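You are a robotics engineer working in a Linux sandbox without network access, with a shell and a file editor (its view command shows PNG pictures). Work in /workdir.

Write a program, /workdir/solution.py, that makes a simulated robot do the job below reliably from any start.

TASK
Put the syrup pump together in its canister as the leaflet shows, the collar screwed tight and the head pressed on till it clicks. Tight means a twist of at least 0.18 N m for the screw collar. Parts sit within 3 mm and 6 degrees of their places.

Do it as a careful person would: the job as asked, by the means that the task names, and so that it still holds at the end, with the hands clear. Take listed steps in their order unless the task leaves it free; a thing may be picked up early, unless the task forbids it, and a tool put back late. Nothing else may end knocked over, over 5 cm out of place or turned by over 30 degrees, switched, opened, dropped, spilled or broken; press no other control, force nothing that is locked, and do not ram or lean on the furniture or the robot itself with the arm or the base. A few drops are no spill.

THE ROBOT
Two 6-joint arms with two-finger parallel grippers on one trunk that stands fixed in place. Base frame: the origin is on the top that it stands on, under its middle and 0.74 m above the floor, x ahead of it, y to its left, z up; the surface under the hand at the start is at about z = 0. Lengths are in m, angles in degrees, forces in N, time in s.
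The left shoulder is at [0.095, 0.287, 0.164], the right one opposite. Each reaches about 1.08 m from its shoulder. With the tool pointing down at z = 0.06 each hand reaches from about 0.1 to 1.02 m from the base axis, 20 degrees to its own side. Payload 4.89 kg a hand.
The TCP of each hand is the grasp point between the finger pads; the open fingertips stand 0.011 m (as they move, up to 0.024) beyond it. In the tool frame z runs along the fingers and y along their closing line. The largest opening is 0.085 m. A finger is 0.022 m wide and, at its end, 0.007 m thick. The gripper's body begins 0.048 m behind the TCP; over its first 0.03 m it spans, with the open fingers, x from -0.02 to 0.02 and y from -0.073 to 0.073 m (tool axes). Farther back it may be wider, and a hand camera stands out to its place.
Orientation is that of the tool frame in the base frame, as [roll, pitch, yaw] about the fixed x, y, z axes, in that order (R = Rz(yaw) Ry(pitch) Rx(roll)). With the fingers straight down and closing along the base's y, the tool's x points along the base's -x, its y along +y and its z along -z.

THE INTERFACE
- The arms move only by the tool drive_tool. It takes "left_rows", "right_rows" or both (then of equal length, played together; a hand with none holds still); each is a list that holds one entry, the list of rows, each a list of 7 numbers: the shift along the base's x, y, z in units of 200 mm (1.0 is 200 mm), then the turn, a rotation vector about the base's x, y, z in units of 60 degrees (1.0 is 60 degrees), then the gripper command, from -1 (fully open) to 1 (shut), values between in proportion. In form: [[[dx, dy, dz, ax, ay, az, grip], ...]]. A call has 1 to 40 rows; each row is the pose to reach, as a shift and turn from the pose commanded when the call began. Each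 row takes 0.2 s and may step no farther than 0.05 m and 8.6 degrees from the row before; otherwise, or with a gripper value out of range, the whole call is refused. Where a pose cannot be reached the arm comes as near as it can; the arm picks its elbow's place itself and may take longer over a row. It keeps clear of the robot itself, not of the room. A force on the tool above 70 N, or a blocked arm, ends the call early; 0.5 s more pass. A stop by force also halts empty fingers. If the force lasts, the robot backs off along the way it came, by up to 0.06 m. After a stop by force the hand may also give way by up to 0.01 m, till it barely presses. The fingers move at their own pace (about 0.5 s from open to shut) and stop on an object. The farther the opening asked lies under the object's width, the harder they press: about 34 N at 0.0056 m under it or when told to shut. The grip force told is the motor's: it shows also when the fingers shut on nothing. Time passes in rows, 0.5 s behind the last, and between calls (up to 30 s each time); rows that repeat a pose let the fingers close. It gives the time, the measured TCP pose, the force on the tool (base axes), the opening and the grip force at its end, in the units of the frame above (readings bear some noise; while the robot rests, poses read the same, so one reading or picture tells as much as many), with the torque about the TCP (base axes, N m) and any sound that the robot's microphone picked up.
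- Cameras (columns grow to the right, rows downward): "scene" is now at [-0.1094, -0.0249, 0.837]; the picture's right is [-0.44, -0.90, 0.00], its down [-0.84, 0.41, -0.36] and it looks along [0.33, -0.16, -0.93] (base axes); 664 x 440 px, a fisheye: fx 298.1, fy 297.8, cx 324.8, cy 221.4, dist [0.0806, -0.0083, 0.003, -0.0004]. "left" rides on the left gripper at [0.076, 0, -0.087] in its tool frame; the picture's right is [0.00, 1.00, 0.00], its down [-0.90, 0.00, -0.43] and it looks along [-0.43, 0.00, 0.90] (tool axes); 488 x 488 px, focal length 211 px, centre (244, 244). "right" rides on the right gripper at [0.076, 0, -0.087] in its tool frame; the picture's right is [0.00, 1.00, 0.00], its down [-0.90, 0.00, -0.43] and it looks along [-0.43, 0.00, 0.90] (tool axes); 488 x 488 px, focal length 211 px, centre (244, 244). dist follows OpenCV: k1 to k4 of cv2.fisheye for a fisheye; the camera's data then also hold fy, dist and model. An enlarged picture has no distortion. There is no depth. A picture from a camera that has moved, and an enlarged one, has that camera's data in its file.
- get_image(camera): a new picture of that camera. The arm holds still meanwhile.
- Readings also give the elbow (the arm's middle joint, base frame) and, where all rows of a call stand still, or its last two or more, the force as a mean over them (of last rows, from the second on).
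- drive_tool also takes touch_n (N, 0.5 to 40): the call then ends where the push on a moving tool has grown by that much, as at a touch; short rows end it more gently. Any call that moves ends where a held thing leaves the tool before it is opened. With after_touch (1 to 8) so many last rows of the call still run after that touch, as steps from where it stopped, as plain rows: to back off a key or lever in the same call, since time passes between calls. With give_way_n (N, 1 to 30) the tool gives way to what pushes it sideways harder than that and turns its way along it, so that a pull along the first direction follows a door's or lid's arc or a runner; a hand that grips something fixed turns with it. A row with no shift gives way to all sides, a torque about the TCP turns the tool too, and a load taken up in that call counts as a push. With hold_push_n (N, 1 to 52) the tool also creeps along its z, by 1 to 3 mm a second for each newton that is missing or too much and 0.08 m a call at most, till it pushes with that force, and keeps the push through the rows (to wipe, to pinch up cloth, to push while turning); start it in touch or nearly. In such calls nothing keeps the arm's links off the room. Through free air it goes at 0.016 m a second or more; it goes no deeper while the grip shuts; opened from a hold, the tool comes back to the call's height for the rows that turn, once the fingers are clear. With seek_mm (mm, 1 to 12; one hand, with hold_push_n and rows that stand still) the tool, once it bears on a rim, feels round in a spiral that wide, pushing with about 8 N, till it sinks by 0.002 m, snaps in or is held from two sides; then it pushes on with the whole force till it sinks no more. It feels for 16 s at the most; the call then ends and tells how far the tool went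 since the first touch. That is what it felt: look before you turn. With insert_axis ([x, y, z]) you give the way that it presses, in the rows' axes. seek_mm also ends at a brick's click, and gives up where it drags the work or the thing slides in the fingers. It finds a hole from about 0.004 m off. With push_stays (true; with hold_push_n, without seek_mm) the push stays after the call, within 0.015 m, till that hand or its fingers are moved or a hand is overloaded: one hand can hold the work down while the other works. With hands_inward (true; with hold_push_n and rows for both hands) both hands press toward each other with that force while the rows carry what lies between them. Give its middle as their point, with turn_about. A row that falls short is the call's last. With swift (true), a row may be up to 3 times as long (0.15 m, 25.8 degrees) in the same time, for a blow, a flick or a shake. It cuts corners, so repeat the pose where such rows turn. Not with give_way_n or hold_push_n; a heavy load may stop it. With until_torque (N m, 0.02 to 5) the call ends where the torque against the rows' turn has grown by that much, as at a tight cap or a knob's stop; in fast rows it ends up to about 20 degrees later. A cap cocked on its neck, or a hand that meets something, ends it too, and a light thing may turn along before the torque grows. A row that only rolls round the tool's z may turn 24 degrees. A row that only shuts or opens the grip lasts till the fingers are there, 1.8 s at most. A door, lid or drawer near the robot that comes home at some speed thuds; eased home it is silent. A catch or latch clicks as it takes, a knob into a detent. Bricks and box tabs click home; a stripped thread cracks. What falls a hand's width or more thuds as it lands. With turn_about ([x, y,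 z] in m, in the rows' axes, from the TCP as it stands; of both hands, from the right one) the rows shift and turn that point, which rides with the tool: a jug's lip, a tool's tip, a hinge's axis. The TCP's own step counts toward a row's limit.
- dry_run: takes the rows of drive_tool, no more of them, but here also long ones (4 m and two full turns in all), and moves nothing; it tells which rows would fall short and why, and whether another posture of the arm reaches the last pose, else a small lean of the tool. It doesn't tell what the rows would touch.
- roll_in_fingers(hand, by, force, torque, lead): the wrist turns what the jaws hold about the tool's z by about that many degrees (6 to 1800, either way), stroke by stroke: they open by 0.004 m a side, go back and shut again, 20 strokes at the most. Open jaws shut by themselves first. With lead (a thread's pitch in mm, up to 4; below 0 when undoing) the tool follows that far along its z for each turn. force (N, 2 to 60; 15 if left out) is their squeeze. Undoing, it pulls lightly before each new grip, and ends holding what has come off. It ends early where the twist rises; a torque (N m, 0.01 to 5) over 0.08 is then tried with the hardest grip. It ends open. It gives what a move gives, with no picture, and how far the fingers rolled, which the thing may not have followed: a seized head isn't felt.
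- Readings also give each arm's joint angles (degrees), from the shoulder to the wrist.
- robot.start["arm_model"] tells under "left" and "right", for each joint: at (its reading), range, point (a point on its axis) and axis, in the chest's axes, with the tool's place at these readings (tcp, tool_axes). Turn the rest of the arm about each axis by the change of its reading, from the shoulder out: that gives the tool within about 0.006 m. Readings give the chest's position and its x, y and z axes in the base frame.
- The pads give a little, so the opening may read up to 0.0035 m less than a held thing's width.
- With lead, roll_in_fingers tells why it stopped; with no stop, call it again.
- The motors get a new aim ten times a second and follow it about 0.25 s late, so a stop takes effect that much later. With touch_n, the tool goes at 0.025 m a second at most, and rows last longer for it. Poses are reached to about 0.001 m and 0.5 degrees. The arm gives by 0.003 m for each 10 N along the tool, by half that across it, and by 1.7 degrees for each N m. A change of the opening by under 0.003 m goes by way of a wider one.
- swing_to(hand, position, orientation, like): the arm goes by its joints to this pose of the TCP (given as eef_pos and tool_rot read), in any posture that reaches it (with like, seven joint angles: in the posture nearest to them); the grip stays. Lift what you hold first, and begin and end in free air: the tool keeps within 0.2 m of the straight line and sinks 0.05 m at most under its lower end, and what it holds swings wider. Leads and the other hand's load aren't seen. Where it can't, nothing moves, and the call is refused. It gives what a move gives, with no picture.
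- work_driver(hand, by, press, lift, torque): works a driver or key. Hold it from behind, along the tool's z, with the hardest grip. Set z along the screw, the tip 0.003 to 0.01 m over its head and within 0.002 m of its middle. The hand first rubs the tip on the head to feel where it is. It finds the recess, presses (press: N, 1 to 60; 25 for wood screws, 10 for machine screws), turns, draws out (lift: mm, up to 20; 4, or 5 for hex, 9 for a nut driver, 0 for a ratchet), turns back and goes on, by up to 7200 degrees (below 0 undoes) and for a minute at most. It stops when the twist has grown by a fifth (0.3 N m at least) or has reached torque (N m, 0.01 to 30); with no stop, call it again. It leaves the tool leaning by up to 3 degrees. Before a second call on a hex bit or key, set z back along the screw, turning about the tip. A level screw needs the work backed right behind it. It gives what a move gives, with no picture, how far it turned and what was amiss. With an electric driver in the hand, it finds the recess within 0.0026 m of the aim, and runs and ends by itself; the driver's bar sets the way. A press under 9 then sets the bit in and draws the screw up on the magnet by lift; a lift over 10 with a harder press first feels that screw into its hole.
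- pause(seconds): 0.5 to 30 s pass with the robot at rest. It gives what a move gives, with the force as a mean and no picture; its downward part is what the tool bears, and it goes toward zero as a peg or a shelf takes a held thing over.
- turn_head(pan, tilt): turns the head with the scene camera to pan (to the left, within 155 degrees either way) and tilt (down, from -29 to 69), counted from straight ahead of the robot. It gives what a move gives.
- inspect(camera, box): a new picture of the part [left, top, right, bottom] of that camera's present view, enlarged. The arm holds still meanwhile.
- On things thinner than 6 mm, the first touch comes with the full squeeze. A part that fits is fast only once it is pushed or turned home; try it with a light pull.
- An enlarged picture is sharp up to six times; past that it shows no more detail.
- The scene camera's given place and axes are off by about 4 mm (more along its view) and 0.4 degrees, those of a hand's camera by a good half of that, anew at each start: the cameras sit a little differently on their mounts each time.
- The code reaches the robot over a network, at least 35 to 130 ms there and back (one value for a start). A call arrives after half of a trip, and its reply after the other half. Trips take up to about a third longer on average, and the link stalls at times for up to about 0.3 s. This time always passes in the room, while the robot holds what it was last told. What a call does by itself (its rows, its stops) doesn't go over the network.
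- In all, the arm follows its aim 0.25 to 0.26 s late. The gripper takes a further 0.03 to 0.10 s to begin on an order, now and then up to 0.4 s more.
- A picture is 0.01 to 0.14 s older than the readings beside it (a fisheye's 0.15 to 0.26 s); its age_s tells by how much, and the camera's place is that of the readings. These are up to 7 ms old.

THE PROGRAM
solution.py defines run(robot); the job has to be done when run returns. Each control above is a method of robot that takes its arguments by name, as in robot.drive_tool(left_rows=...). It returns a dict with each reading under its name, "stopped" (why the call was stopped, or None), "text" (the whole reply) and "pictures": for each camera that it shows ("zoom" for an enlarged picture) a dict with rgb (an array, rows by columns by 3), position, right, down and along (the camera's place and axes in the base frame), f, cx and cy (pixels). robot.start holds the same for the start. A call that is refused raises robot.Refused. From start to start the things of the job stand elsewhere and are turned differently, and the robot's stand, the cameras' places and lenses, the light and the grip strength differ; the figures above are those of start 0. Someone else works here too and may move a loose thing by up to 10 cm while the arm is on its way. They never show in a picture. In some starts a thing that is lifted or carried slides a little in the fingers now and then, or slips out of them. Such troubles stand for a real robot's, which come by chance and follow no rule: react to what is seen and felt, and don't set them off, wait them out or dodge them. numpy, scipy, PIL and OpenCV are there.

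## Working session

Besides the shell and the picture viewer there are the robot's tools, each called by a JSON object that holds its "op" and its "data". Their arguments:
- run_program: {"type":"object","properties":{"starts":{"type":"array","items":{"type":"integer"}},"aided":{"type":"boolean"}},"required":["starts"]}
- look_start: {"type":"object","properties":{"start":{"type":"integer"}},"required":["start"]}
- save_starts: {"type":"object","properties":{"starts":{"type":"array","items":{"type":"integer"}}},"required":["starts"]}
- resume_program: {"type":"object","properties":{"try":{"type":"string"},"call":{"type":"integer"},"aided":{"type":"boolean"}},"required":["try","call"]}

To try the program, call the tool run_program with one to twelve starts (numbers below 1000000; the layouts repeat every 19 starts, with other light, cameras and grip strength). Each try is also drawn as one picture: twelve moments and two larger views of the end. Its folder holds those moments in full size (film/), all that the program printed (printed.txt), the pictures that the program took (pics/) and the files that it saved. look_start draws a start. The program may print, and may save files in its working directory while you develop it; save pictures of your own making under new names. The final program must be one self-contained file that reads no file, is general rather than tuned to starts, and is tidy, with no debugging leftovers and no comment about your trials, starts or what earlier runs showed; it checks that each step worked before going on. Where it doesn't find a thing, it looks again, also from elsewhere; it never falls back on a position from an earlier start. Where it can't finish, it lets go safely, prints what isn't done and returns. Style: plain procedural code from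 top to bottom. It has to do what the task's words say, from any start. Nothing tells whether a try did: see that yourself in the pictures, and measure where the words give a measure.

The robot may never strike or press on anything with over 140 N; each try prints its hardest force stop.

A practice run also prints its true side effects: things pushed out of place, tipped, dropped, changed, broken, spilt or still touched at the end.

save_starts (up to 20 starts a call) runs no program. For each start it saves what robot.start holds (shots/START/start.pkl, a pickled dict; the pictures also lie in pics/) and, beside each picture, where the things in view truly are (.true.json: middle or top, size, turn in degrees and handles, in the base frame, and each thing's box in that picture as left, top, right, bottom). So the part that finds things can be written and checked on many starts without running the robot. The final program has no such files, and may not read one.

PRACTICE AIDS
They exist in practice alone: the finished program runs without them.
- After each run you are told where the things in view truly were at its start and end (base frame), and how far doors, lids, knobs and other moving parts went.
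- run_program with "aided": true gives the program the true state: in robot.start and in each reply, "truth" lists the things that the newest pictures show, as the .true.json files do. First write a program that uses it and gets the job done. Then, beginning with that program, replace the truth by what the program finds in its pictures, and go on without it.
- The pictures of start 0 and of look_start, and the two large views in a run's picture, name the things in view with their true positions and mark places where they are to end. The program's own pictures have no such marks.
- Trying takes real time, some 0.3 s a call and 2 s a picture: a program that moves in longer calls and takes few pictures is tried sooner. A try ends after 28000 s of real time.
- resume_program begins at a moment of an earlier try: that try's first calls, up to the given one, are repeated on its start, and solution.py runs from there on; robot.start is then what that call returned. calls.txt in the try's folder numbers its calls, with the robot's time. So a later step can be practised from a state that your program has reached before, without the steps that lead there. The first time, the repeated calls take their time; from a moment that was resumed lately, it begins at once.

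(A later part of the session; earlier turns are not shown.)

```bash
cd /workdir && cat src/a_base.py src/b_solid.py src/c_shapes.py src/d_arm.py src/e_move.py
```

```text
"""Puts the syrup pump together in its canister: barrel, ball, spring, plunger, collar, ring, head."""

from functools import lru_cache
from itertools import product
from types import SimpleNamespace

import cv2
import numpy as np
from scipy.sparse.csgraph import dijkstra
from scipy.spatial.distance import cdist
from scipy.spatial.transform import Rotation

UP = np.array([0.0, 0.0, 1.0])
SIDE = {"left": 1.0, "right": -1.0}
OTHER = {"left": "right", "right": "left"}
POINT_DOWN = np.diag([-1.0, 1.0, -1.0])


# ---------------------------------------------------------------- poses (4 x 4 matrices)

def unit(v):
    v = np.asarray(v, float)
    return v / np.maximum(np.linalg.norm(v, axis=-1, keepdims=True), 1e-12)


def turn(axis, degrees):
    return Rotation.from_rotvec(unit(axis) * np.radians(degrees)[..., None]).as_matrix()


def turn_onto(a, b):
    return Rotation.align_vectors([unit(b)], [unit(a)])[0].as_matrix()


def pose(rotation=np.eye(3), position=(0, 0, 0)):
    out = np.zeros(np.broadcast_shapes(np.shape(rotation)[:-2], np.shape(position)[:-1]) + (4, 4))
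    out[..., :3, :3], out[..., :3, 3], out[..., 3, 3] = rotation, position, 1
    return out


def shifted(place, shift):
    return pose(position=shift) @ place


def backed(tool, distance):
    """A tool pose drawn back along its fingers."""
    return tool @ pose(position=-np.multiply.outer(distance, UP))


def apply(place, points):
    shift = place[:3, 3] if place.ndim == 2 else place[:, None, :3, 3]
    return np.asarray(points) @ np.swapaxes(place[..., :3, :3], -1, -2) + shift


def rotation_between(a, b):
    """The rotation vector, in degrees about the base axes, that turns pose a into pose b."""
    return Rotation.from_matrix(b[..., :3, :3] @ np.swapaxes(a[..., :3, :3], -1, -2)).as_rotvec(degrees=True)


def angle_between(a, b):
    return np.degrees(np.arccos(np.clip((unit(a) * unit(b)).sum(-1), -1, 1)))


def across(axis):
    """Two unit vectors square to the axis and to each other."""
    first = unit(np.cross(axis, UP if abs(axis[2]) < 0.9 else [1.0, 0, 0]))
    return first, np.cross(axis, first)


# ---------------------------------------------------------------- solids
# A rod is a row (end, end, radius, radius, bore); a box is the rows (middle, three axes, half sizes).

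def lathe(*rows):
    """Rods along z from rows of (from, to, first radius, last radius, bore radius) in mm."""
    return np.array([[0, 0, a, 0, 0, b, r0, r1, bore] for a, b, r0, r1, bore in rows]) / 1000


def placed_rods(place, rods):
    return np.hstack([apply(place, rods[:, :3]), apply(place, rods[:, 3:6]), rods[:, 6:]])


def box(middle, half, rotation=np.eye(3)):
    return np.vstack([middle, rotation.T, half])[None]


def placed_boxes(place, boxes):
    return np.concatenate([apply(place, boxes[:, :1]), boxes[:, 1:4] @ place[:3, :3].T, boxes[:, 4:]], axis=1)


def rod_distance(points, rods):
    span = rods[:, 3:6] - rods[:, :3]
    length, axis = np.linalg.norm(span, axis=1), unit(span)
    height = points @ axis.T - (rods[:, :3] * axis).sum(1)
    off = np.sqrt(np.maximum(cdist(points, rods[:, :3], "sqeuclidean") - height ** 2, 0))
    widening = rods[:, 7] - rods[:, 6]
    share = np.clip((height * length + (off - rods[:, 6]) * widening) / (length ** 2 + widening ** 2), 0, 1)
    to_wall = np.hypot(height - share * length, off - rods[:, 6] - share * widening)
    to_end = np.maximum(-height, height - length)
    within = off < rods[:, 6] + np.clip(height / length, 0, 1) * widening
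    return np.where(within, np.maximum(to_end, -to_wall), to_wall).min(1, initial=1.0)


def box_distance(points, boxes):
    out = np.ones(len(points))
    for one in boxes:
        over = np.abs((points - one[0]) @ one[1:4].T) - one[4]
        out = np.minimum(out, np.linalg.norm(np.maximum(over, 0), axis=1) + np.minimum(over.max(1), 0))
    return out


def boxes_hide(points, eye, boxes, grow=0.0):
    """Which points have a box between them and the eye."""
    hidden = np.zeros(len(points), bool)
    for one in boxes:
        start, way = (points - one[0]) @ one[1:4].T, (eye - points) @ one[1:4].T + 1e-12
        ends = np.stack([(-one[4] - grow - start) / way, (one[4] + grow - start) / way])
        hidden |= np.maximum(ends.min(0).max(1), 0) < np.minimum(ends.max(0).min(1), 1)
    return hidden


def rods_hide(points, eye, rods, grow=0.0):
    """Which points have a rod between them and the eye."""
    span = rods[:, 3:6] - rods[:, :3]
    length, axis = np.linalg.norm(span, axis=1), unit(span)
    start, way = points[:, None] - rods[:, :3], (eye - points)[:, None]
    h0, dh = (start * axis).sum(-1), (way * axis).sum(-1) + 1e-12
    ends = np.stack([(-grow - h0) / dh, (length + grow - h0) / dh])
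    near, far = np.maximum(ends.min(0), 0), np.minimum(ends.max(0), 1)
    p, dp = start - h0[..., None] * axis, way - dh[..., None] * axis
    slope = (rods[:, 7] - rods[:, 6]) / length
    r, dr = rods[:, 6] + grow + slope * h0, slope * dh
    closest = -((p * dp).sum(-1) - r * dr) / ((dp * dp).sum(-1) - dr * dr + 1e-15)
    s = np.stack([near, far, np.clip(closest, near, far)])
    off = np.linalg.norm(p + s[..., None] * dp, axis=-1)
    return ((near < far) & (off < r + s * dr).any(0) & (off > rods[:, 8] - grow).any(0)).any(1)


def rod_outline(rods, eye, spacing):
    """Points and tangents of the rims and side lines of rods that show from the eye."""
    points, tangents = [], []
    for rod in rods:
        a, b, (r0, r1, bore) = rod[:3], rod[3:6], rod[6:]
        length, axis = np.linalg.norm(b - a), unit(b - a)
        u, v = across(axis)
        for centre, radius in ((a, r0), (b, r1), (a, bore), (b, bore)):
            angles = np.linspace(0, 2 * np.pi, int(2 * np.pi * radius / spacing), endpoint=False)[:, None]
            points.append(centre + radius * (np.cos(angles) * u + np.sin(angles) * v))
            tangents.append(np.cos(angles) * v - np.sin(angles) * u)
        height = (eye - a) @ axis
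        aside = eye - a - height * axis
        cosine = (r0 + (r1 - r0) * height / length) / (np.linalg.norm(aside) + 1e-9)
        for sign in (-1, 1) if abs(cosine) < 1 else ():
            out = cosine * unit(aside) + sign * np.sqrt(1 - cosine ** 2) * np.cross(axis, unit(aside))
            line = b + r1 * out - a - r0 * out
            count = int(np.linalg.norm(np.cross(line, unit(eye - a))) / spacing + 0.5)
            points.append(a + r0 * out + (np.arange(count)[:, None] + 0.5) / max(count, 1) * line)
            tangents.append(np.tile(unit(line), (count, 1)))
    points, tangents = np.vstack(points), np.vstack(tangents)
    _, first = np.unique(np.round(points, 6), axis=0, return_index=True)
    shown = first[~rods_hide(points[first], eye, rods, -5e-5)]
    return points[shown], tangents[shown]


# ---------------------------------------------------------------- the things of the job
# Each stands on its own origin with z up. The canister's label and the head's spout face along x.

NO_RODS, NO_BOXES = np.zeros((0, 9)), np.zeros((0, 5, 3))
TABLE, BALL_RADIUS, BOARD_TOP = -0.001, 0.007, 0.008
TEE = np.array([-0.04, -0.06, 0.02])


def post(x, y, top, radius, bore=0):
    return np.array([[x, y, 1000 * BOARD_TOP, x, y, top, radius, radius, bore]]) / 1000


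def pipe(radius, *points):
    return np.array([[*a, *b, radius, radius, 0] for a, b in zip(points, points[1:])]) / 1000


RODS = {
    "canister": lathe((0, 12, 69.5, 69.5, 0), (12, 112, 55, 55, 0), (112, 126.6, 55, 21.3, 0), (126.6, 143, 21.3, 21.3, 16.65)),
    "barrel": lathe((0, 2, 3.3, 5, 0), (2, 38, 5, 5, 0), (38, 50, 5, 14.5, 0), (50, 115, 14.5, 14.5, 0),
                    (115, 118, 20.5, 20.5, 0), (118, 130, 14.5, 14.5, 12.4)),
    "ball": lathe((0, 4, 3, 7, 0), (4, 10, 7, 7, 0), (10, 14, 7, 3, 0)),
    "spring": lathe((0, 42, 10, 10, 8)),
    "plunger": lathe((0, 2, 9.4, 11, 0), (2, 14, 11, 11, 0), (14, 74.7, 6, 6, 0), (74.7, 76, 6, 4.6, 0)),
    "collar": lathe((0, 19, 26.7, 26.7, 23.1), (19, 33, 26.7, 19, 6.7)),
    "ring": lathe((0, 14, 13, 13, 7.5)),
    "head": np.vstack([lathe((0, 12.3, 10.9, 10.9, 7.1), (12.3, 25.3, 16, 17.8, 0), (25.3, 29, 17.8, 14.4, 0)),
                       pipe(4.3, (15, 0, 20.3), (64, 0, 18), (69, 0, 12.2), (71.5, 0, 6))]),
    "tube board": np.vstack([post(60, -50, 83, 19, 15), post(60, 40, 20, 15, 11.6), post(-40, 30, 22, 5.5),
                             post(-40, -60, 22, 9)]),
    "pin board": np.vstack([post(30, -40, 20, 10), post(30, -40, 34, 5)]),
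    "leaflet": NO_RODS,
}
PLATE = box([0, 0, BOARD_TOP / 2], [0.12, 0.11, BOARD_TOP / 2])
BOXES = {
    "tube board": PLATE,
    "pin board": np.vstack([PLATE, box([-0.021, -0.04, 0.019], [0.003, 0.01, 0.011])]),
    "leaflet": np.vstack([box([-0.024, 0, 0.133], [0.153, 0.21, 0.002], turn([0, 1, 0], -60)),
                          box([0.074, 0, 0.133], [0.135, 0.21, 0.002], turn([0, 1, 0], 80)),
                          box([0.02, 0, 0.06], [0.05, 0.21, 0.06])]),
}
# The leaflet's order, with the height of each part's foot in the finished pump.
SEAT = {"canister": 0.0, "barrel": 0.028, "ball": 0.078, "spring": 0.092, "plunger": 0.134, "collar": 0.1295,
        "ring": 0.162, "head": 0.198}


def height_of(name):
    return RODS[name][:, [2, 5]].max(initial=0)


def middle_of(name, place):
    return apply(place, [0, 0, height_of(name) / 2])


def pump_top(cell):
    """The part that stands highest in the pump so far, and the middle of its top."""
    name = max(cell.built, key=lambda part: SEAT[part] + height_of(part))
    return name, apply(cell.places[name], height_of(name) * UP)


def seat_of(cell, name):
    return shifted(cell.places["canister"], SEAT[name] * UP)


def solids(places, but=()):
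    """The rods and boxes of the things at these places."""
    names = [name for name in places if name not in but]
    return (np.vstack([MAST] + [placed_rods(places[name], RODS[name]) for name in names]),
            np.vstack([NO_BOXES] + [placed_boxes(places[name], BOXES[name]) for name in names if name in BOXES]))


def load_spheres(name, place):
    spheres = []
    for rod in placed_rods(place, RODS[name]):
        count = int(np.linalg.norm(rod[3:6] - rod[:3]) / 0.012) + 1
        spheres += [[*(rod[:3] + (rod[3:6] - rod[:3]) * (k + 0.5) / count), max(rod[6:8])] for k in range(count)]
    return np.array(spheres)


def load_rims(name):
    """Points round the rims of a thing."""
    angles = np.radians(np.arange(0, 360, 15))[:, None]
    rims = []
    for rod in RODS[name]:
        u, v = across(unit(rod[3:6] - rod[:3]))
        rims += [centre + radius * (np.cos(angles) * u + np.sin(angles) * v) for centre, radius in ((rod[:3], rod[6]), (rod[3:6], rod[7]))]
    return np.vstack(rims)


# ---------------------------------------------------------------- the robot's body

SHOULDER = np.array([0.06, 0.42, 0.164])
UPPER_ARM, FOREARM, WRIST_ASIDE, WRIST_AHEAD, TOOL_LENGTH = 0.425, 0.392, 0.134, 0.1, 0.2421
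JOINT_LOW = np.array([-100, -80, 10, -60, 16, -171])
JOINT_HIGH = np.array([100, 100, 161, 265, 164, 171])
MAST = np.array([[-0.02, 0, 0, -0.14, 0, 0.95, 0.06, 0.09, 0], [0, 0, 0, 0, 0, 0.12, 0.058, 0.058, 0],
                 [0.06, 0.42, 0, 0.06, 0.42, 0.05, 0.078, 0.064, 0], [0.06, -0.42, 0, 0.06, -0.42, 0.05, 0.078, 0.064, 0]])


def mirrored(hand, poses):
    """The right arm is the left one's mirror image."""
    flip = np.diag([1, SIDE[hand], 1, 1])
    return flip @ poses @ flip


def arm_chain(hand, joints):
    """Tool poses, and the links as rows of spheres (x, y, z, radius), for rows of six joint angles."""
    joints = np.atleast_2d(joints)
    swing = turn(UP, -joints[:, 0])
    inward = -swing[:, :, 1]
    shoulder = np.tile(SHOULDER, (len(joints), 1))
    elbow = shoulder + UPPER_ARM * (swing @ turn([0, 1, 0], joints[:, 1]))[:, :, 2]
    wrist = elbow + FOREARM * (swing @ turn([0, 1, 0], joints[:, 1] + joints[:, 2]))[:, :, 2]
    pitch = swing @ turn([0, 1, 0], joints[:, 1] + joints[:, 2] - joints[:, 3])
    corner = wrist + WRIST_ASIDE * inward
    centre = corner + WRIST_AHEAD * pitch[:, :, 0]
    rotation = pitch @ turn([1, 0, 0], joints[:, 4] - 90) @ turn(UP, joints[:, 5]) @ POINT_DOWN
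    links = [(shoulder - 0.11 * UP, shoulder + 0.02 * UP, 0.068, 4),
             (shoulder + 0.05 * inward, shoulder + 0.16 * inward, 0.066, 4),
             (shoulder + 0.138 * inward, elbow + 0.138 * inward, 0.054, 12),
             (elbow + 0.16 * inward, elbow, 0.064, 5),
             (elbow + 0.007 * inward, wrist + 0.007 * inward, 0.042, 12),
             (wrist - 0.015 * inward, corner, 0.044, 5),
             (corner - 0.015 * pitch[:, :, 0], centre + 0.01 * pitch[:, :, 0], 0.044, 5),
             (centre - 0.02 * rotation[:, :, 2], centre + 0.08 * rotation[:, :, 2], 0.044, 4)]
    spheres = [np.insert(np.linspace(a, b, count, axis=1) * [1, SIDE[hand], 1], 3, radius, axis=2)
               for a, b, radius, count in links]
    return mirrored(hand, pose(rotation, centre + TOOL_LENGTH * rotation[:, :, 2])), spheres


def joints_for(hand, poses):
    """Joint angles that reach tool poses with the elbow up; NaN where there are none."""
    poses = mirrored(hand, np.reshape(poses, (-1, 4, 4)))
    centre = poses[:, :3, 3] - TOOL_LENGTH * poses[:, :3, 2] - SHOULDER
    aside = WRIST_ASIDE / np.hypot(centre[:, 0], centre[:, 1])
    heading = np.degrees(np.arctan2(centre[:, 1], centre[:, 0]) + np.arcsin(np.minimum(aside, 1)))
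    back = turn(UP, -heading)
    centre, rotation = (back @ centre[..., None])[..., 0], back @ poses[:, :3, :3] @ POINT_DOWN
    pitch = np.arctan2(rotation[:, 0, 2], rotation[:, 2, 2])
    lean = -np.arcsin(np.clip(rotation[:, 1, 2], -1, 1))
    roll = np.arctan2(rotation[:, 1, 0], rotation[:, 1, 1])
    out, high = centre[:, 0] - WRIST_AHEAD * np.cos(pitch), centre[:, 2] + WRIST_AHEAD * np.sin(pitch)
    bend = np.arccos(np.clip((out ** 2 + high ** 2 - UPPER_ARM ** 2 - FOREARM ** 2) / (2 * UPPER_ARM * FOREARM), -1, 1))
    lift = np.arctan2(out, high) - np.arctan2(FOREARM * np.sin(bend), UPPER_ARM + FOREARM * np.cos(bend))
    joints = np.column_stack([-heading, np.degrees([lift, bend, lift + bend - pitch, lean + np.pi / 2, roll]).T])
    joints[(aside > 0.93) | (joints < JOINT_LOW).any(1) | (joints > JOINT_HIGH).any(1)] = np.nan
    return joints


def fingertip(opening):
    """How far the fingertips stand beyond the TCP; they swing forward as they shut."""
    return np.sqrt(0.0575 ** 2 - (opening / 2 - 0.0057) ** 2) - 0.033


def finger_links(opening):
    """Each link of the fingers as (end, end, half width, half thickness) in the tool frame."""
    y, z = opening / 2, fingertip(opening)
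    knuckle = (0.056 + 0.08 * opening, -0.063 - 0.28 * opening)
    links = [((y + 0.0037, z - 0.0037), (y + 0.0037, z - 0.036), 0.011, 0.0037),
             ((y + 0.0085, z - 0.0115), (y + 0.0085, z - 0.04), 0.009, 0.0052),
             ((y + 0.0075, z - 0.0445), (y + 0.0255, z - 0.051), 0.014, 0.0065),
             ((y + 0.0255, z - 0.051), knuckle, 0.014, 0.0065),
             (knuckle, (0.03, -0.0835), 0.014, 0.007),
             ((y + 0.0075, z - 0.0445), (0.0132, -0.0775), 0.0195, 0.0065)]
    return [(np.array([0, side * a[0], a[1]]), np.array([0, side * b[0], b[1]]), wide, thick)
            for side in (-1, 1) for a, b, wide, thick in links]


@lru_cache(maxsize=None)
def hand_spheres(opening):
    spheres = [[0, 0, -0.13, 0.042], [0.083, 0, -0.1, 0.026], [0.055, 0, -0.112, 0.018]]
    for side in (-1, 1):
        spheres += [[0, side * 0.008, -0.098, 0.04], [0, side * 0.012, -0.07, 0.022],
                    [-0.042, side * 0.015, -0.088, 0.02], [-0.042, side * 0.015, -0.108, 0.02]]
    for a, b, wide, thick in finger_links(opening):
        for x in np.linspace(0.7 * thick - wide, wide - 0.7 * thick, int(1.2 * wide / thick) + 1):
            spheres += [[x, *point[1:], thick] for point in np.linspace(a, b, int(np.linalg.norm(b - a) / 0.008) + 2)]
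    return np.array(spheres)


def hand_boxes(opening):
    boxes = [box([-0.01, 0, -0.115], [0.048, 0.04, 0.038]), box([0, 0, -0.07], [0.02, 0.035, 0.02]),
             box([0.085, 0, -0.107], [0.018, 0.018, 0.011], turn([0, 1, 0], -25))]
    for a, b, wide, thick in finger_links(opening):
        axes = np.column_stack([[1, 0, 0], np.cross(unit(b - a), [1, 0, 0]), unit(b - a)])
        boxes.append(box((a + b) / 2, [wide, thick, np.linalg.norm(b - a) / 2 + thick], axes))
    return np.vstack(boxes)


def carried_spheres(poses, spheres):
    centres = spheres[:, :3] @ np.swapaxes(poses[:, :3, :3], 1, 2) + poses[:, None, :3, 3]
    return np.concatenate([centres, np.broadcast_to(spheres[:, 3:], centres.shape[:2] + (1,))], axis=2)


def sphere_gap(a, b):
    return (cdist(a[:, :3], b[:, :3]) - a[:, 3:] - b[:, 3]).min()


# ---------------------------------------------------------------- moving

FULL_OPENING = 0.085
JOINT_WEIGHT = np.array([1.5, 1.5, 1.2, 0.8, 0.8, 0.5])
SELF_MARGIN = 0.01
PARKED = {hand: pose(POINT_DOWN, [0.42, 0.55 * side, 0.42]) for hand, side in SIDE.items()}


def call(cell, control, **arguments):
    """Use a control of the robot, keep its readings and notice a part that has left the fingers."""
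    try:
        reply = getattr(cell.robot, control)(**arguments)
    except cell.robot.Refused as refusal:
        raise RuntimeError(f"{control} was refused: {refusal}") from refusal
    cell.readings.update(reply)
    for hand in list(cell.held):
        told = f"({hand} hand): the held thing left" in (reply["stopped"] or "")
        if told or cell.readings[hand + "_width"] < cell.held_width[hand] - 0.005:
            raise RuntimeError(f"the {cell.held.pop(hand)[0]} slipped out of the fingers")
    return reply


def tool_pose(cell, hand):
    rotation = Rotation.from_euler("xyz", cell.readings[hand + "_tool_rot"], degrees=True).as_matrix()
    return pose(rotation, cell.readings[hand + "_eef_pos"])


def joints_now(cell, hand):
    return np.delete(cell.readings[hand + "_joint angles"], 2)


def opening_now(cell, hand):
    return round(cell.readings[hand + "_width"], 3)


def hand_and_load(cell, hand):
    spheres = hand_spheres(opening_now(cell, hand))
    return np.vstack([spheres, load_spheres(*cell.held[hand])]) if hand in cell.held else spheres


def body_spheres(hand, joints, at_hand):
    poses, links = arm_chain(hand, joints)
    return np.concatenate(links + [carried_spheres(poses, at_hand)], axis=1)[0]


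def room_gap(cell, spheres, but=()):
    """The least gap to the table, the things on it and whatever lies behind the leaflet, for each row of spheres."""
    rods, boxes = solids(cell.places, but)
    points = spheres[..., :3].reshape(-1, 3)
    gaps = np.min([rod_distance(points, rods), box_distance(points, boxes), points[:, 2], cell.far - points[:, 0]], axis=0)
    return (gaps.reshape(spheres.shape[:2]) - spheres[..., 3]).min(1)


def arm_gap(cell, hand, joints, at_hand, other=None):
    """The least gap of the arm's links to the room, and of the arm and its hand to the rest of the robot."""
    if np.isnan(joints).any():
        return -1.0
    poses, links = arm_chain(hand, joints)
    ends = carried_spheres(poses, at_hand)
    gap = room_gap(cell, np.concatenate(links[2:], axis=1)).min() + SELF_MARGIN
    for k, end in enumerate(ends):
        trunk, forearm = np.vstack([link[k] for link in links[:3]]), links[4][k]
        wrist = np.vstack([link[k] for link in links[5:]])
        gap = min(gap, sphere_gap(np.vstack([wrist, end]), trunk), sphere_gap(end, forearm))
        if other is not None:
            gap = min(gap, sphere_gap(np.vstack([trunk, links[3][k], forearm, wrist, end]), other))
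    return gap - SELF_MARGIN


def other_arm(cell, hand):
    return body_spheres(OTHER[hand], joints_now(cell, OTHER[hand]), hand_and_load(cell, OTHER[hand]))


def parked_arm(hand):
    return body_spheres(hand, joints_for(hand, PARKED[hand]), hand_spheres(FULL_OPENING))


def near_pump(cell, spheres):
    """Whether a sphere is where the pump might stand if someone has moved it."""
    if "canister" not in cell.places:
        return False
    away, radii = spheres[..., :3] - pump_top(cell)[1], spheres[..., 3]
    return ((np.linalg.norm(away[..., :2], axis=-1) - radii < 0.16) & (away[..., 2] - radii < 0.01)).any()


def free_gap(cell, hand, joints, at_hand, other):
    """The least gap of the arm and its hand to anything; near the pump it counts as narrow."""
    gap = arm_gap(cell, hand, joints, at_hand, other)
    if gap < 0:
        return gap
    spheres = carried_spheres(arm_chain(hand, joints)[0], at_hand)
    return min(gap, room_gap(cell, spheres).min(), 0.017 if near_pump(cell, spheres) else 1)


def find_route(cell, hand, goal):
    """Joint waypoints to the goal through free air: the shortest way in a small, lazily checked road map."""
    at_hand, other = hand_and_load(cell, hand), other_arm(cell, hand)
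    ends = np.clip([joints_now(cell, hand), goal], JOINT_LOW + 0.01, JOINT_HIGH - 0.01)
    random = np.random.default_rng(0)
    raised = [joints_for(hand, shifted(arm_chain(hand, ends)[0], lift * UP)) for lift in (0.05, 0.12, 0.22)]
    between = ends[0] + random.uniform(0, 1, (70, 1)) * (ends[1] - ends[0])
    between += random.normal([0, -10, -15, -25, 0, 0], [20, 15, 20, 25, 20, 30], between.shape)
    nodes = np.vstack([ends, *raised, np.clip(between, JOINT_LOW, JOINT_HIGH)])
    gaps = np.array([free_gap(cell, hand, node, at_hand, other) for node in nodes])
    keep = (gaps > 0.02) | (np.arange(len(nodes)) < 2)
    nodes, gaps = nodes[keep], gaps[keep]
    cost, checked = cdist(nodes * JOINT_WEIGHT, nodes * JOINT_WEIGHT) + 15, set()
    for _ in range(250):
        lengths, before = dijkstra(cost, indices=1, return_predecessors=True)
        if np.isinf(lengths[0]):
            break
        route = [0]
        while route[-1] != 1:
            route.append(before[route[-1]])
        for a, b in sorted(set(zip(route, route[1:])) - checked):
            steps = np.linspace(nodes[a], nodes[b], int(np.linalg.norm((nodes[b] - nodes[a]) * JOINT_WEIGHT) / 3) + 2)
            same_posture = np.abs(joints_for(hand, arm_chain(hand, steps)[0]) - steps)[1:].max() < 1
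            if not same_posture or free_gap(cell, hand, steps, at_hand, other) < min(0.022, gaps[a], gaps[b]) - 0.002:
                cost[a, b] = cost[b, a] = np.inf
                break
            checked.add((a, b))
        else:
            return nodes[route]
    raise RuntimeError(f"no free way for the {hand} arm")


def drive(cell, hand, poses, **options):
    """One call of drive_tool through these poses; the grip stays as last asked."""
    start, poses = tool_pose(cell, hand), np.reshape(poses, (-1, 4, 4))
    rows = np.column_stack([(poses[:, :3, 3] - start[:3, 3]) / 0.2, rotation_between(start, poses) / 60,
                            np.full(len(poses), 1 - 2 * cell.asked[hand] / FULL_OPENING)])
    reply = call(cell, "drive_tool", **{hand + "_rows": [rows.tolist()]}, **options)
    if "out of reach" in reply["text"]:
        raise RuntimeError(f"the {hand} arm fell short of a pose")
    return reply


def set_opening(cell, hand, opening):
    cell.asked[hand] = float(np.clip(opening, 0, FULL_OPENING))
    drive(cell, hand, tool_pose(cell, hand))
    return cell.readings[hand + "_width"]


def eased(count):
    """Shares of a way in about this many steps, with a gentle start and end."""
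    steps = np.concatenate([[0.3, 0.7], np.ones(max(int(np.ceil(count)) - 2, 0)), [0.7, 0.3]])
    return np.cumsum(steps) / steps.sum()


def straight_poses(start, goal, shares):
    turns = Rotation.from_rotvec(np.outer(shares, rotation_between(start, goal)), degrees=True).as_matrix()
    return pose(turns @ start[:3, :3], start[:3, 3] + np.outer(shares, goal[:3, 3] - start[:3, 3]))


def glide(cell, hand, goal, step=0.02, **options):
    start = tool_pose(cell, hand)
    count = max(np.linalg.norm(goal[:3, 3] - start[:3, 3]) / step, np.linalg.norm(rotation_between(start, goal)) / 5)
    return drive(cell, hand, straight_poses(start, goal, eased(min(count, 38))), **options)


def settle(cell, hand, goal, point=(0, 0, 0), within=0.0004):
    """Nudge the tool until this point of its frame is where the goal puts it."""
    for _ in range(6):
        now = tool_pose(cell, hand)
        error = apply(goal, point) - apply(now, point)
        if np.linalg.norm(error * [1, 1, 0.5]) < within:
            break
        drive(cell, hand, shifted(now, 0.8 * error))


def travel(cell, hand, goal):
    """Go to a tool pose by a planned way."""
    joints = joints_for(hand, goal)[0]
    if np.isnan(joints).any():
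        raise RuntimeError(f"a pose is out of the {hand} arm's reach")
    route = find_route(cell, hand, joints)
    fine = np.vstack([np.linspace(a, b, 60) for a, b in zip(route, route[1:])])
    poses = arm_chain(hand, fine)[0]
    rows = np.max([np.linalg.norm(np.diff(poses[:, :3, 3], axis=0), axis=1) / 0.035,
                   np.linalg.norm(rotation_between(poses[:-1], poses[1:]), axis=1) / 6,
                   np.abs(np.diff(fine, axis=0)).max(1) / 8], axis=0)
    rows = np.concatenate([[0], np.cumsum(rows)])
    at = eased(rows[-1]) * rows[-1]
    poses = arm_chain(hand, np.column_stack([np.interp(at, rows, column) for column in fine.T]))[0]
    for part in np.array_split(poses, -(-len(poses) // 24)):
        stopped = drive(cell, hand, part)["stopped"]
        if stopped:
            cell.bumps += 1
            raise RuntimeError(f"the {hand} arm was stopped on its way: {stopped}")
```

```bash
cd /workdir && cat src/f_see.py src/g_fit.py src/h_find.py
```

```text
# ---------------------------------------------------------------- pictures

def camera_pose(picture):
    axes = Rotation.from_matrix(np.column_stack([picture["right"], picture["down"], picture["along"]]))
    return pose(axes.as_matrix(), picture["position"])


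def robot_solids(cell, hands, camera):
    """The rods and boxes of these arms that may stand before a camera."""
    rods, boxes = [], []
    for hand in hands:
        rods += [[*link[0, 0, :3], *link[0, -1], link[0, 0, 3], 0] for link in arm_chain(hand, joints_now(cell, hand))[1]]
        own = hand_boxes(opening_now(cell, hand))
        boxes.append(placed_boxes(tool_pose(cell, hand), np.delete(own, 2, axis=0) if hand == camera else own))
    rods = np.array(rods)
    caps = unit(rods[:, 3:6] - rods[:, :3]) * rods[:, 6:7] * 0.8
    rods[:, :6] += np.hstack([-caps, caps])
    return rods, np.vstack(boxes)


def all_but(cell, *names):
    """The solids of all other things, the held ones too."""
    carried = {name: tool_pose(cell, hand) @ in_hand for hand, (name, in_hand) in cell.held.items()}
    return solids({**cell.places, **carried}, names)


def make_view(cell, camera, picture, depth):
    """A picture with its corrected camera pose and what of the robot may stand in it."""
    given = camera_pose(picture)
    return {"camera": camera, "given": given, "eye": given @ cell.mount_error[camera], "f": picture["f"],
            "centre": np.array([picture["cx"], picture["cy"]]) - 0.5, "rgb": picture["rgb"],
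            "robot": robot_solids(cell, SIDE, camera), "pixels per mm": picture["f"] / depth / 1000}


def eye_pose(cell, hand, tool):
    return tool @ cell.mount[hand] @ cell.mount_error[hand]


def look(cell, hand, point, size):
    """An enlarged picture of that hand's camera, about this wide at the point."""
    lens = cell.robot.start["pictures"][hand]
    local = apply(np.linalg.inv(eye_pose(cell, hand, tool_pose(cell, hand))), point)
    depth, full = max(local[2], 0.02), min(lens["rgb"].shape[:2])
    side = int(np.clip(lens["f"] * size * np.linalg.norm(local) / depth ** 2, full / 6 + 1, full))
    corner = np.clip([lens["cx"], lens["cy"]] + lens["f"] * local[:2] / depth - side / 2, 0, full - side).astype(int)
    reply = call(cell, "inspect", camera=hand, box=[*corner.tolist(), *(corner + side).tolist()])
    return make_view(cell, hand, reply["pictures"]["zoom"], depth)


def joined(tiles, axis):
    """Tiles put side by side, their exposures matched at the seams."""
    gains = [1.0]
    for a, b in zip(tiles, tiles[1:]):
        gains.append(gains[-1] * np.median((a.take(-1, axis) + 1.0) / (b.take(0, axis) + 1.0)))
    return np.concatenate([cv2.convertScaleAbs(tile, alpha=gain / np.mean(gains)) for tile, gain in zip(tiles, gains)], axis)


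def look_wide(cell, hand):
    """All that a hand's camera sees past its fingers, joined from six enlarged pictures."""
    side = cell.robot.start["pictures"][hand]["rgb"].shape[1] // 3
    tiles = [[call(cell, "inspect", camera=hand, box=[x, y, x + side, y + side])["pictures"]["zoom"]
              for y in (0, side)] for x in (0, side, 2 * side)]
    rgb = joined([joined([tile["rgb"] for tile in column], 0) for column in tiles], 1)
    return make_view(cell, hand, {**tiles[0][0], "rgb": rgb}, tiles[0][0]["position"][2])


def project(view, points):
    local = (np.asarray(points) - view["eye"][:3, 3]) @ view["eye"][:3, :3]
    return view["centre"] + view["f"] * local[..., :2] / np.maximum(local[..., 2:], 1e-6)


def sample(image, pixels):
    flat = np.clip(pixels, -9999, 9999).reshape(len(pixels), -1, 2).astype(np.float32)
    out = cv2.remap(image, flat, None, cv2.INTER_LINEAR, borderMode=cv2.BORDER_REPLICATE)
    return out.reshape(pixels.shape[:-1] + image.shape[2:]).astype(np.float32)


def blurred(image, blur):
    return cv2.GaussianBlur(image.astype(np.float32), (0, 0), blur)


def shows(view, points, others, grow=0.001):
    """Which points lie in the picture with neither the robot nor the other solids before them."""
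    pixels, eye = project(view, points), view["eye"][:3, 3]
    shown = ((pixels > 3) & (pixels < np.array(view["rgb"].shape[1::-1]) - 4)).all(-1)
    for (rods, boxes), margin in ((view["robot"], grow), (others, -0.001)):
        shown[shown] = ~(rods_hide(points[shown], eye, rods, margin) | boxes_hide(points[shown], eye, boxes, margin))
    return shown


def pixel_size(view, point):
    return max((point - view["eye"][:3, 3]) @ view["eye"][:3, 2], 0.02) / view["f"]


def vantages(cell, hand, point, distances, leans):
    """Reachable tool poses whose camera looks at the point along the tool's z, nearest first, with their joints."""
    grid = np.meshgrid(distances, leans, np.arange(0, 360, 20), np.arange(0, 360, 30), indexing="ij")
    distance, lean, bearing, roll = [values.ravel() for values in grid]
    rotation = turn(UP, bearing) @ turn([0, 1, 0], lean) @ turn(UP, roll) @ POINT_DOWN
    poses = pose(rotation, point - distance[:, None] * rotation[:, :, 2] - rotation @ cell.mount[hand][:3, 3])
    joints = joints_for(hand, poses)
    cost = np.linalg.norm((joints - joints_now(cell, hand)) * JOINT_WEIGHT, axis=1)
    cost += 1500 * np.abs(distance - distances[0]) + 3 * np.abs(lean - leans[0])
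    order = np.argsort(cost)[:np.isfinite(cost).sum()]
    return poses[order], joints[order]


def go_to_see(cell, hand, points, distances, leans, but=(), suits=None, other=None):
    """Bring a hand's camera to where it has a free sight of the points; tells whether there is such a place."""
    points = np.atleast_2d(points)
    rods, boxes = map(np.vstack, zip(solids(cell.places, but), robot_solids(cell, [OTHER[hand]], hand)))
    at_hand = hand_and_load(cell, hand)
    other = other_arm(cell, hand) if other is None else np.vstack([other, other_arm(cell, hand)])
    choices = [one for one in zip(*vantages(cell, hand, points.mean(0), distances, leans)) if not suits or suits(one[0])]
    for most, least in ((2, 1), (1, 0.7), (0.7, 0.3)):
        for goal, joints in choices:
            eye = eye_pose(cell, hand, goal)[:3, 3]
            seen = 1 - np.mean(rods_hide(points, eye, rods) | boxes_hide(points, eye, boxes))
            if most > seen >= least and free_gap(cell, hand, joints, at_hand, other) > 0.025:
                travel(cell, hand, goal)
                return True
    return False


# ---------------------------------------------------------------- fitting a thing's outline to pictures

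def outline(name, place, eye, spacing):
    """Points and tangents of the edges that a thing shows to the eye."""
    if name == "ball":
        middle = middle_of(name, place)
        return rod_outline(np.array([[*middle, *(middle + 1e-5 * unit(eye - middle)), BALL_RADIUS, 0, 0]]), eye, spacing)
    if name not in BOXES:
        return rod_outline(placed_rods(place, RODS[name]), eye, spacing)
    middle, x, y, z, half = placed_boxes(place, BOXES[name])[0]
    corners = [middle + i * half[0] * x + j * half[1] * y + half[2] * z for i, j in ((1, 1), (-1, 1), (-1, -1), (1, -1))]
    sides = [np.linspace(a, b, int(np.linalg.norm(b - a) / spacing / 2)) for a, b in zip(corners, np.roll(corners, 1, 0))]
    edges = [(side, np.tile(unit(side[-1] - side[0]), (len(side), 1))) for side in sides]
    if len(RODS[name]):
        edges.append(rod_outline(placed_rods(place, RODS[name]), eye, spacing))
    return np.vstack([edge[0] for edge in edges]), np.vstack([edge[1] for edge in edges])


def edge_colours(rgb):
    """Brightness and hue, weighted so that a change of material counts for more than a shadow."""
    r, g, b = np.moveaxis(rgb, 2, 0)
    bright = (r + g + b) / 3
    return 13 * np.sqrt(bright + 10), 200 * (r - g) / (bright + 40), 200 * (g - b) / (bright + 40)


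def find_edges(view, points, normals, reach):
    """How far along each normal the picture's edge lies, and how strong it is."""
    offsets = np.linspace(-1.5 * reach, 1.5 * reach, 31)
    pixels = project(view, points[:, None] + offsets[:, None] * normals[:, None])
    left, top = np.maximum(pixels.min((0, 1)) - 8, 0).astype(int)
    right, bottom = np.minimum(pixels.max((0, 1)) + 8, 9999).astype(int)
    patch = blurred(view["rgb"][top:bottom, left:right], max(0.75, 0.08 * reach / pixel_size(view, points.mean(0))))
    colours = np.dstack(edge_colours(sample(patch, pixels - [left, top])))
    slope = np.linalg.norm(colours[:, 4:] - colours[:, :-4], axis=-1)
    offsets = offsets[2:-2]
    peaks = (slope[:, 1:-1] >= slope[:, :-2]) & (slope[:, 1:-1] > slope[:, 2:])
    worth = peaks * slope[:, 1:-1] ** 0.7 * np.exp(-0.5 * (offsets[1:-1] / reach) ** 2)
    rows, best = np.arange(len(points)), worth.argmax(1) + 1
    before, top, after = slope[rows, best - 1], slope[rows, best], slope[rows, best + 1]
    between = np.clip(0.5 * (before - after) / (before - 2 * top + after - 1e-9), -0.5, 0.5)
    return offsets[best] + between * (offsets[1] - offsets[0]), top * peaks.any(1)


def edge_matches(name, place, view, others, reach):
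    """Rows of (point, normal, offset, trust, tolerance) for the thing's outline in one view."""
    eye = view["eye"][:3, 3]
    pixel = pixel_size(view, place[:3, 3] if name in BOXES else middle_of(name, place))
    points, tangents = outline(name, place, eye, np.clip(5 * pixel, 0.0008, 0.003))
    shown = shows(view, points, others, 0.001 + 0.3 * reach)
    if shown.sum() < 5:
        return np.zeros((0, 9))
    points, reach = points[shown], max(reach, 4 * pixel)
    normals = unit(np.cross(tangents[shown], points - eye))
    offsets, strength = find_edges(view, points, normals, reach)
    return np.column_stack([points, normals, offsets, np.clip(strength / 12, 0, 1) ** 2, np.full(len(points), reach / 4)])


def solve_robustly(slopes, matches, stiffness, pull):
    """The step that best explains the edge offsets, wrong edges weighed down, held back by springs."""
    offsets, trust, tolerance = matches[:, 6:].T
    weights = trust / tolerance ** 2 / (1 + (offsets / tolerance / 3) ** 2)
    for _ in range(7):
        normal = slopes.T @ (slopes * weights[:, None]) / 10 + np.diag(stiffness)
        step = np.linalg.solve(normal, slopes.T @ (weights * offsets) / 10 + stiffness * pull)
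        weights = trust / tolerance ** 2 / (1 + ((offsets - slopes @ step) / tolerance) ** 2) ** 2
    return step


def moved(place, step, about):
    rotation = Rotation.from_rotvec(step[..., 3:]).as_matrix()
    return pose(rotation, about - rotation @ about + step[..., :3]) @ place


def agreement(matches):
    """The share of an outline that lies on edges of the pictures."""
    offsets, trust, tolerance = matches[:, 6:].T
    return (np.sqrt(trust) * np.exp(-0.5 * (offsets / tolerance) ** 2)).sum() / (len(matches) + 10)


def fit(name, guess, views, others, reaches, freedom, axes=np.eye(3)):
    """Move a thing from the guess until its outline meets the pictures' edges; gives its place and the agreement.

    freedom is how far it may well be off: m along the axes, then degrees about them."""
    place, stiffness = guess, 1 / np.concatenate([freedom[:3], np.radians(freedom[3:])]) ** 2
    pivot, axes = np.zeros(3) if name in BOXES else middle_of(name, np.eye(4)), np.kron(np.eye(2), axes)
    for reach in reaches:
        matches = np.vstack([edge_matches(name, place, view, others, reach) for view in views])
        about = apply(place, pivot)
        slopes = np.hstack([matches[:, 3:6], np.cross(matches[:, :3] - about, matches[:, 3:6])])
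        pull = np.concatenate([apply(guess, pivot) - about, np.radians(rotation_between(place, guess))])
        place = moved(place, axes @ solve_robustly(slopes @ axes, matches, stiffness, pull @ axes), about)
    return place, agreement(np.vstack([edge_matches(name, place, view, others, 0.0012) for view in views]))


def fit_mount(canister, views):
    """Fit how a camera sits on its mount together with the place of the canister that all the views show."""
    error, stiffness = np.zeros(6), 1 / np.array([0.004] * 3 + [0.006] * 3 + [0.02, 0.02, 0.002]) ** 2
    for reach in (0.012, 0.008, 0.005, 0.003, 0.002, 0.001, 0.001, 0.001):
        slopes, matches = [], []
        for view in views:
            eye = view["given"] @ moved(np.eye(4), error, np.zeros(3))
            found = edge_matches("canister", canister, {**view, "eye": eye}, solids({}), reach)
            normals, levers = found[:, 3:6], np.cross(found[:, :3] - eye[:3, 3], found[:, 3:6])
            slopes.append(np.hstack([-normals @ eye[:3, :3], -levers @ eye[:3, :3], normals]))
            matches.append(found)
        step = solve_robustly(np.vstack(slopes), np.vstack(matches), stiffness, -np.array([*error, 0, 0, canister[2, 3]]))
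        error, canister = error + step[:6], shifted(canister, step[6:])
    return moved(np.eye(4), error, np.zeros(3)), canister, [agreement(found) for found in matches]


# ---------------------------------------------------------------- finding things in pictures

MATERIAL = {"leaflet": "white", "canister": "white", "tube board": "green", "pin board": "green", "head": "orange",
            "plunger": "blue", "ring": "yellow", "barrel": "white", "collar": "black", "spring": "wire", "ball": "mirror"}
RESTING_TILTS = {"barrel": (85, 180), "spring": (0, 90), "plunger": (0, 95), "collar": (0, 90, 180), "ring": (0, 90),
                 "head": (0, 75, 180, -75)}


def ramp(values, none, full):
    return np.clip((values - none) / (full - none), 0, 1)


def square(reach):
    return np.ones((2 * max(round(reach), 1) + 1,) * 2, np.uint8)


def material_map(rgb, mm, material):
    """How much each pixel looks like the material, from 0 to 1; mm is a millimetre in pixels."""
    logs = np.log(blurred(rgb, 0.8) + 12)
    r, g, b = np.moveaxis(logs, 2, 0)
    red, yellow = r - g, g - b
    if material == "blue":
        return ramp(b - r, 0.25, 0.45)
    if material == "orange":
        return ramp(red - 0.4 * yellow, 0.13, 0.22)
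    if material == "yellow":
        return ramp(yellow - 1.3 * red, 0.1, 0.25) * ramp(yellow, 0.22, 0.35)
    green = ramp(yellow - 1.3 * red, 0.07, 0.13) * ramp(red, 0.04, 0) * ramp(b - r, 0.35, 0.25)
    if material == "green":
        return green
    grey = ramp(abs(r - b), 0.3, 0.17) * (1 - green)
    if material in ("white", "black"):
        return grey * ramp(g - np.median(g[::4, ::4]), *((0, 0.25) if material == "white" else (-0.1, -0.6)))
    if material == "mirror":
        corners = cv2.cornerMinEigenVal(blurred(g, 0.6 * mm), len(square(4 * mm)))
        return ramp(mm * np.sqrt(np.abs(corners)), 0, 0.35)
    contrast = cv2.morphologyEx(logs, cv2.MORPH_GRADIENT, square(1.3 * mm)).max(-1)
    shine = grey * ramp(g - cv2.blur(g, square(15 * mm).shape), -0.05, 0.15)
    return cv2.morphologyEx(ramp(contrast, 0.15, 0.45) * shine, cv2.MORPH_CLOSE, square(3.5 * mm))


def likeness(view, name, points):
    """How much the picture looks like a thing's material at these points."""
    material = MATERIAL[name]
    if material not in view:
        view[material] = cv2.convertScaleAbs(material_map(view["rgb"], view["pixels per mm"], material), alpha=255)
    return sample(view[material], project(view, points)) / 255


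@lru_cache(maxsize=None)
def probes(name):
    """Points spread over the part of a thing that shows its colour."""
    if name in BOXES:
        middle, x, y, z, half = BOXES[name][0]
        return np.array([middle + i * half[0] * x + j * half[1] * y + half[2] * z
                         for i in np.linspace(-0.95, 0.95, 6) for j in np.linspace(-0.95, 0.95, 6)])
    points = []
    for rod in lathe((11, 12, 78, 78, 0), (113, 124, 63, 35, 0)) if name == "canister" else RODS[name]:
        u, v = across(unit(rod[3:6] - rod[:3]))
        count = int(np.linalg.norm(rod[3:6] - rod[:3]) / 0.003 + rod[6] / 0.002)
        for k, share in enumerate(np.linspace(0.05, 0.95, count)):
            radius = 0.82 * (rod[6] + share * (rod[7] - rod[6]))
            points.append(rod[:3] + share * (rod[3:6] - rod[:3]) + radius * (np.cos(2.4 * k) * u + np.sin(2.4 * k) * v))
    return np.array(points)


def size_of(name):
    return np.linalg.norm(probes(name) - probes(name).mean(0), axis=1).mean()


def colour_share(name, place, places, views, others):
    """For places near this one, how much of the thing would have its colour in the pictures."""
    total, count = np.zeros(len(places)), 0.2 * len(probes(name))
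    for view in views:
        points = probes(name)[shows(view, apply(place, probes(name)), others)]
        if len(points):
            total += likeness(view, name, apply(places, points)).sum(1)
            count += len(points)
    return total / count


def edge_maps(view, shrink):
    """For eight directions, how near each pixel of the shrunk picture is to an edge that runs that way."""
    key = ("directions", shrink)
    if key not in view:
        image = cv2.resize(blurred(view["rgb"], 0.75), None, fx=1 / shrink, fy=1 / shrink, interpolation=cv2.INTER_AREA)
        doubled = -sum((right + 1j * down) ** 2 for down, right in map(np.gradient, edge_colours(image)))
        strength, angle = ramp(np.sqrt(np.abs(doubled)), 1.5 * shrink ** 0.4, 6 * shrink ** 0.4), np.angle(doubled)
        maps = [(255 * strength * ramp(np.cos(angle - k * np.pi / 4), 0.6, 0.92)).astype(np.uint8) for k in range(8)]
        view[key] = np.dstack([cv2.GaussianBlur(cv2.dilate(one, np.ones((3, 3))), (0, 0), 1.3) for one in maps])
    return view[key]


def edge_share(name, place, places, views, others, slack):
    """For places near this one, how much of the thing's outline would lie within the slack of an edge."""
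    total, count = np.zeros(len(places)), 10
    for view in views:
        points, tangents = outline(name, place, view["eye"][:3, 3], size_of(name) / 6)
        shown = shows(view, points, others)
        if shown.sum() > 3:
            points, tangents = points[shown], tangents[shown]
            shrink = 1.5 ** max(round(np.log(slack / pixel_size(view, points.mean(0)) / 3) / np.log(1.5)), 0)
            maps = edge_maps(view, shrink)
            right, down = (project(view, points + 0.001 * tangents) - project(view, points)).T
            pixels = (project(view, apply(places @ np.linalg.inv(place), points)) + 0.5) / shrink
            columns, rows = np.moveaxis(np.clip(pixels, 0, [maps.shape[1] - 1, maps.shape[0] - 1]).astype(int), 2, 0)
            total += maps[rows, columns, np.round(np.arctan2(down, right) * 8 / np.pi).astype(int) % 8].sum(1) / 255
            count += len(points)
    return total / count


def best_of(name, place, places, views, others, slack):
    worth = edge_share(name, place, places, views, others, slack) * (0.2 + colour_share(name, place, places, views, others))
    return worth.max(), places[worth.argmax()]


def home_in(name, guess, views, others, freedom, axes=np.eye(3)):
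    """The place that suits the pictures best within the freedom round a guess, and how sure that is."""
    random, place = np.random.default_rng(0), guess
    slack = max(max(freedom[:3]) / 2, 0.002)
    for narrowing in (1, 0.6, 0.3):
        steps = random.normal(0, narrowing * np.array(freedom), (800, 6)) * np.linspace(0, 1, 800)[:, None] ** 0.2
        steps = steps @ np.kron(np.eye(2), axes).T
        if name != "head" and name not in BOXES:
            steps[:, 3:] -= np.outer(steps[:, 3:] @ place[:3, 2], place[:3, 2])
        places = moved(place, steps * [1, 1, 1, *np.radians([1, 1, 1])], apply(place, probes(name).mean(0)))
        place = best_of(name, place, places, views, others, slack * narrowing ** 0.5)[1]
    place, agreed = fit(name, place, views, others, np.geomspace(slack, 0.001, 5), freedom, axes)
    return place, agreed * (0.2 + colour_share(name, place, place[None], views, others)[0])


def colour_at(name, grid, views, others):
    """How much each point of a grid has the thing's colour in the pictures that show it."""
    rods, boxes = others
    values = np.array([likeness(view, name, grid) for view in views])
    likely, shown = values.max(0) > 0.3, np.zeros(values.shape, bool)
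    likely[likely] = box_distance(grid[likely], boxes) > (0.03 if name in BOXES else 0.003)
    others = (rods + [0, 0, 0, 0, 0, 0, 0.003, 0.003, -1], boxes)
    for k, view in enumerate(views):
        shown[k][likely] = np.concatenate([shows(view, part, others, 0.004) for part in np.array_split(grid[likely], 9)])
    return (values * shown).sum(0) / (shown.sum(0) + 0.7)


def floor_grid(xs, ys, others):
    """A grid of points that lie on the table or on a board."""
    grid = np.stack(np.meshgrid(xs, ys, BOARD_TOP / 2), -1)[:, :, 0]
    plates = others[1][others[1][:, 0, 2] < BOARD_TOP]
    grid[..., 2] = TABLE + BOARD_TOP * (box_distance(grid.reshape(-1, 3), plates) < 0.003).reshape(grid.shape[:2])
    return grid


def colour_spots(name, views, others, low, high):
    """The spots between two corners of the table where the thing's colour gathers, the best first."""
    size = size_of(name)
    heights = {"canister": [0.118], "leaflet": [0.133], "plunger": [0.013, 0.042]}.get(name, [0.012, 0.027])
    step = np.clip(size / 5, 0.003, 0.01)
    grid = np.stack(np.meshgrid(np.arange(low[0], high[0], step), np.arange(low[1], high[1], step), heights), -1)
    worth = colour_at(name, grid, views, others) ** 2
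    if name not in BOXES:
        worth = cv2.morphologyEx(worth, cv2.MORPH_TOPHAT, square(1.3 * RODS[name][:, 6].max() / step + 0.5))
    worth, spots = np.atleast_3d(cv2.GaussianBlur(worth, (0, 0), 0.4 * size / step)), []
    least = max(0.002, 0.2 * worth.max())
    while len(spots) < 6 and worth.max() > least:
        spots.append(grid[np.unravel_index(worth.argmax(), worth.shape)])
        worth[np.linalg.norm((grid - spots[-1])[..., :2], axis=-1) < 1.2 * size + 0.005] = 0
    return spots


def resting_guesses(name, spot, views, others):
    """For each way that the thing can rest, its best places round a spot, as (worth, place)."""
    slack = np.clip(size_of(name) / 12, 0.002, 0.008)
    steps = np.arange(-0.7 * size_of(name) - 0.003, 0.7 * size_of(name) + 0.003, 1.3 * slack)
    middles = floor_grid(spot[0] + steps, spot[1] + steps, others).reshape(-1, 3)
    rims = np.zeros((1, 3)) if name in BOXES else load_rims(name)
    guesses = []
    for tilt in RESTING_TILTS.get(name, [0]):
        yaws = range(0, 360, 8) if tilt % 180 or name == "head" else range(-44, 45, 4) if name in BOXES else [0]
        rotations = turn(UP, np.array(yaws)) @ turn([1, 0, 0], tilt)
        places = np.array([pose(r, middles - [*(r @ probes(name).mean(0))[:2], (rims @ r[2]).min()]) for r in rotations])
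        shares = colour_share(name, places[0, len(middles) // 2], places.reshape(-1, 4, 4), views, others)
        shares = shares.reshape(places.shape[:2])
        found = [best_of(name, row[share.argmax()], row[share >= 0.7 * shares.max()], views, others, slack)
                 for row, share in zip(places, shares) if share.max() >= 0.8 * shares.max()]
        found.sort(key=lambda one: -one[0])
        unlike = [one for one in found if np.linalg.norm(rotation_between(one[1], found[0][1])) > 45]
        guesses += found[:1] + unlike[:1]
    if "board" in name:
        return [(guesses[0][0], guesses[0][1] @ pose(turn(UP, angle))) for angle in range(0, 360, 90)]
    return guesses


def freedom_of(name, place):
    """How far a thing at rest may be off a guessed place; what is flat or slim cannot lean as it stands."""
    if name not in RESTING_TILTS:
        return [0.01, 0.01, 0.001, 0.01, 0.01, 3 if name in BOXES else 0.01]
    stands = name in ("spring", "plunger") and abs(place[2, 2]) > 0.95
    return [0.004, 0.004, 0.001, 0.1, 0.1, 0.1] if stands else [0.004] * 3 + [8] * 3


def search(name, views, others, low, high):
    """The best place for the thing between two corners of the table, and how sure that is."""
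    spots = colour_spots(name, views, others, low, high)
    guesses = sorted((one for spot in spots for one in resting_guesses(name, spot, views, others)), key=lambda one: -one[0])
    found = [home_in(name, place, views, others, freedom_of(name, place))
             for worth, place in guesses[:5] if worth > 0.6 * guesses[0][0]]
    return max(found, key=lambda one: one[1], default=(None, 0.0))


def ball_likeness(view, middles):
    """How much the picture shows a ball at each place: a rim, an even ground round it and a patchy mirror image in it."""
    u, v = across(unit(middles.mean(0) - view["eye"][:3, 3]))
    angles, blur = np.radians(np.arange(0, 360, 10))[:, None], max(0.0007, 1.6 * pixel_size(view, middles.mean(0)))
    radii = np.array([0.001, 0.0025, 0.004, BALL_RADIUS - blur, BALL_RADIUS + blur, BALL_RADIUS + 3 * blur])
    circles = radii[:, None, None] * (np.cos(angles) * u + np.sin(angles) * v)
    circles[:3] += 0.0025 * UP
    colours = np.dstack(edge_colours(sample(view["rgb"], project(view, middles[:, None] + np.vstack(circles)))))
    *image, inside, outside, beyond = np.split(colours, len(radii), axis=1)
    rim = ramp(np.linalg.norm(inside - outside, axis=-1), 1, 8) * ramp(np.linalg.norm(outside - beyond, axis=-1), 20, 6)
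    even = ramp(np.linalg.norm(outside - np.median(outside, axis=1, keepdims=True), axis=-1), 40, 15)
    patchy = ramp(np.linalg.norm(image - np.roll(image, 6, axis=2), axis=-1), 4, 25)
    return 1.4 * rim.mean(1) * (even.mean(1) * patchy.mean((0, 2))) ** 2


def search_ball(views, others, low, high, tee):
    """The best place for the ball between two corners of the table, and how sure that is."""
    grid = floor_grid(np.arange(low[0], high[0], 0.002), np.arange(low[1], high[1], 0.002), others)
    grid[np.linalg.norm((grid - tee)[..., :2], axis=-1) < 0.01, 2] = tee[2]
    worth = colour_at("ball", grid + 1.3 * BALL_RADIUS * UP, views, others)
    worth[worth > 0] *= rod_distance(grid[worth > 0] + BALL_RADIUS * UP, others[0]) > 0.003
    steps, found = np.linspace(-BALL_RADIUS, BALL_RADIUS, 29), [(None, 0.0)]
    while len(found) < 20 and worth.max() > 0.1:
        spot = grid[np.unravel_index(worth.argmax(), worth.shape)]
        worth[np.linalg.norm((grid - spot)[..., :2], axis=-1) < 0.012] = 0
        feet = spot + np.stack(np.meshgrid(steps, steps, 0), -1).reshape(-1, 3)
        showing = [view for view in views if shows(view, spot[None] + BALL_RADIUS * UP, others)[0]]
        if showing:
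            sureness = sum(ball_likeness(view, feet + BALL_RADIUS * UP) for view in showing) / (len(showing) + 0.3)
            found.append((pose(position=feet[sureness.argmax()]), sureness.max()))
    return max(found, key=lambda one: one[1])
```

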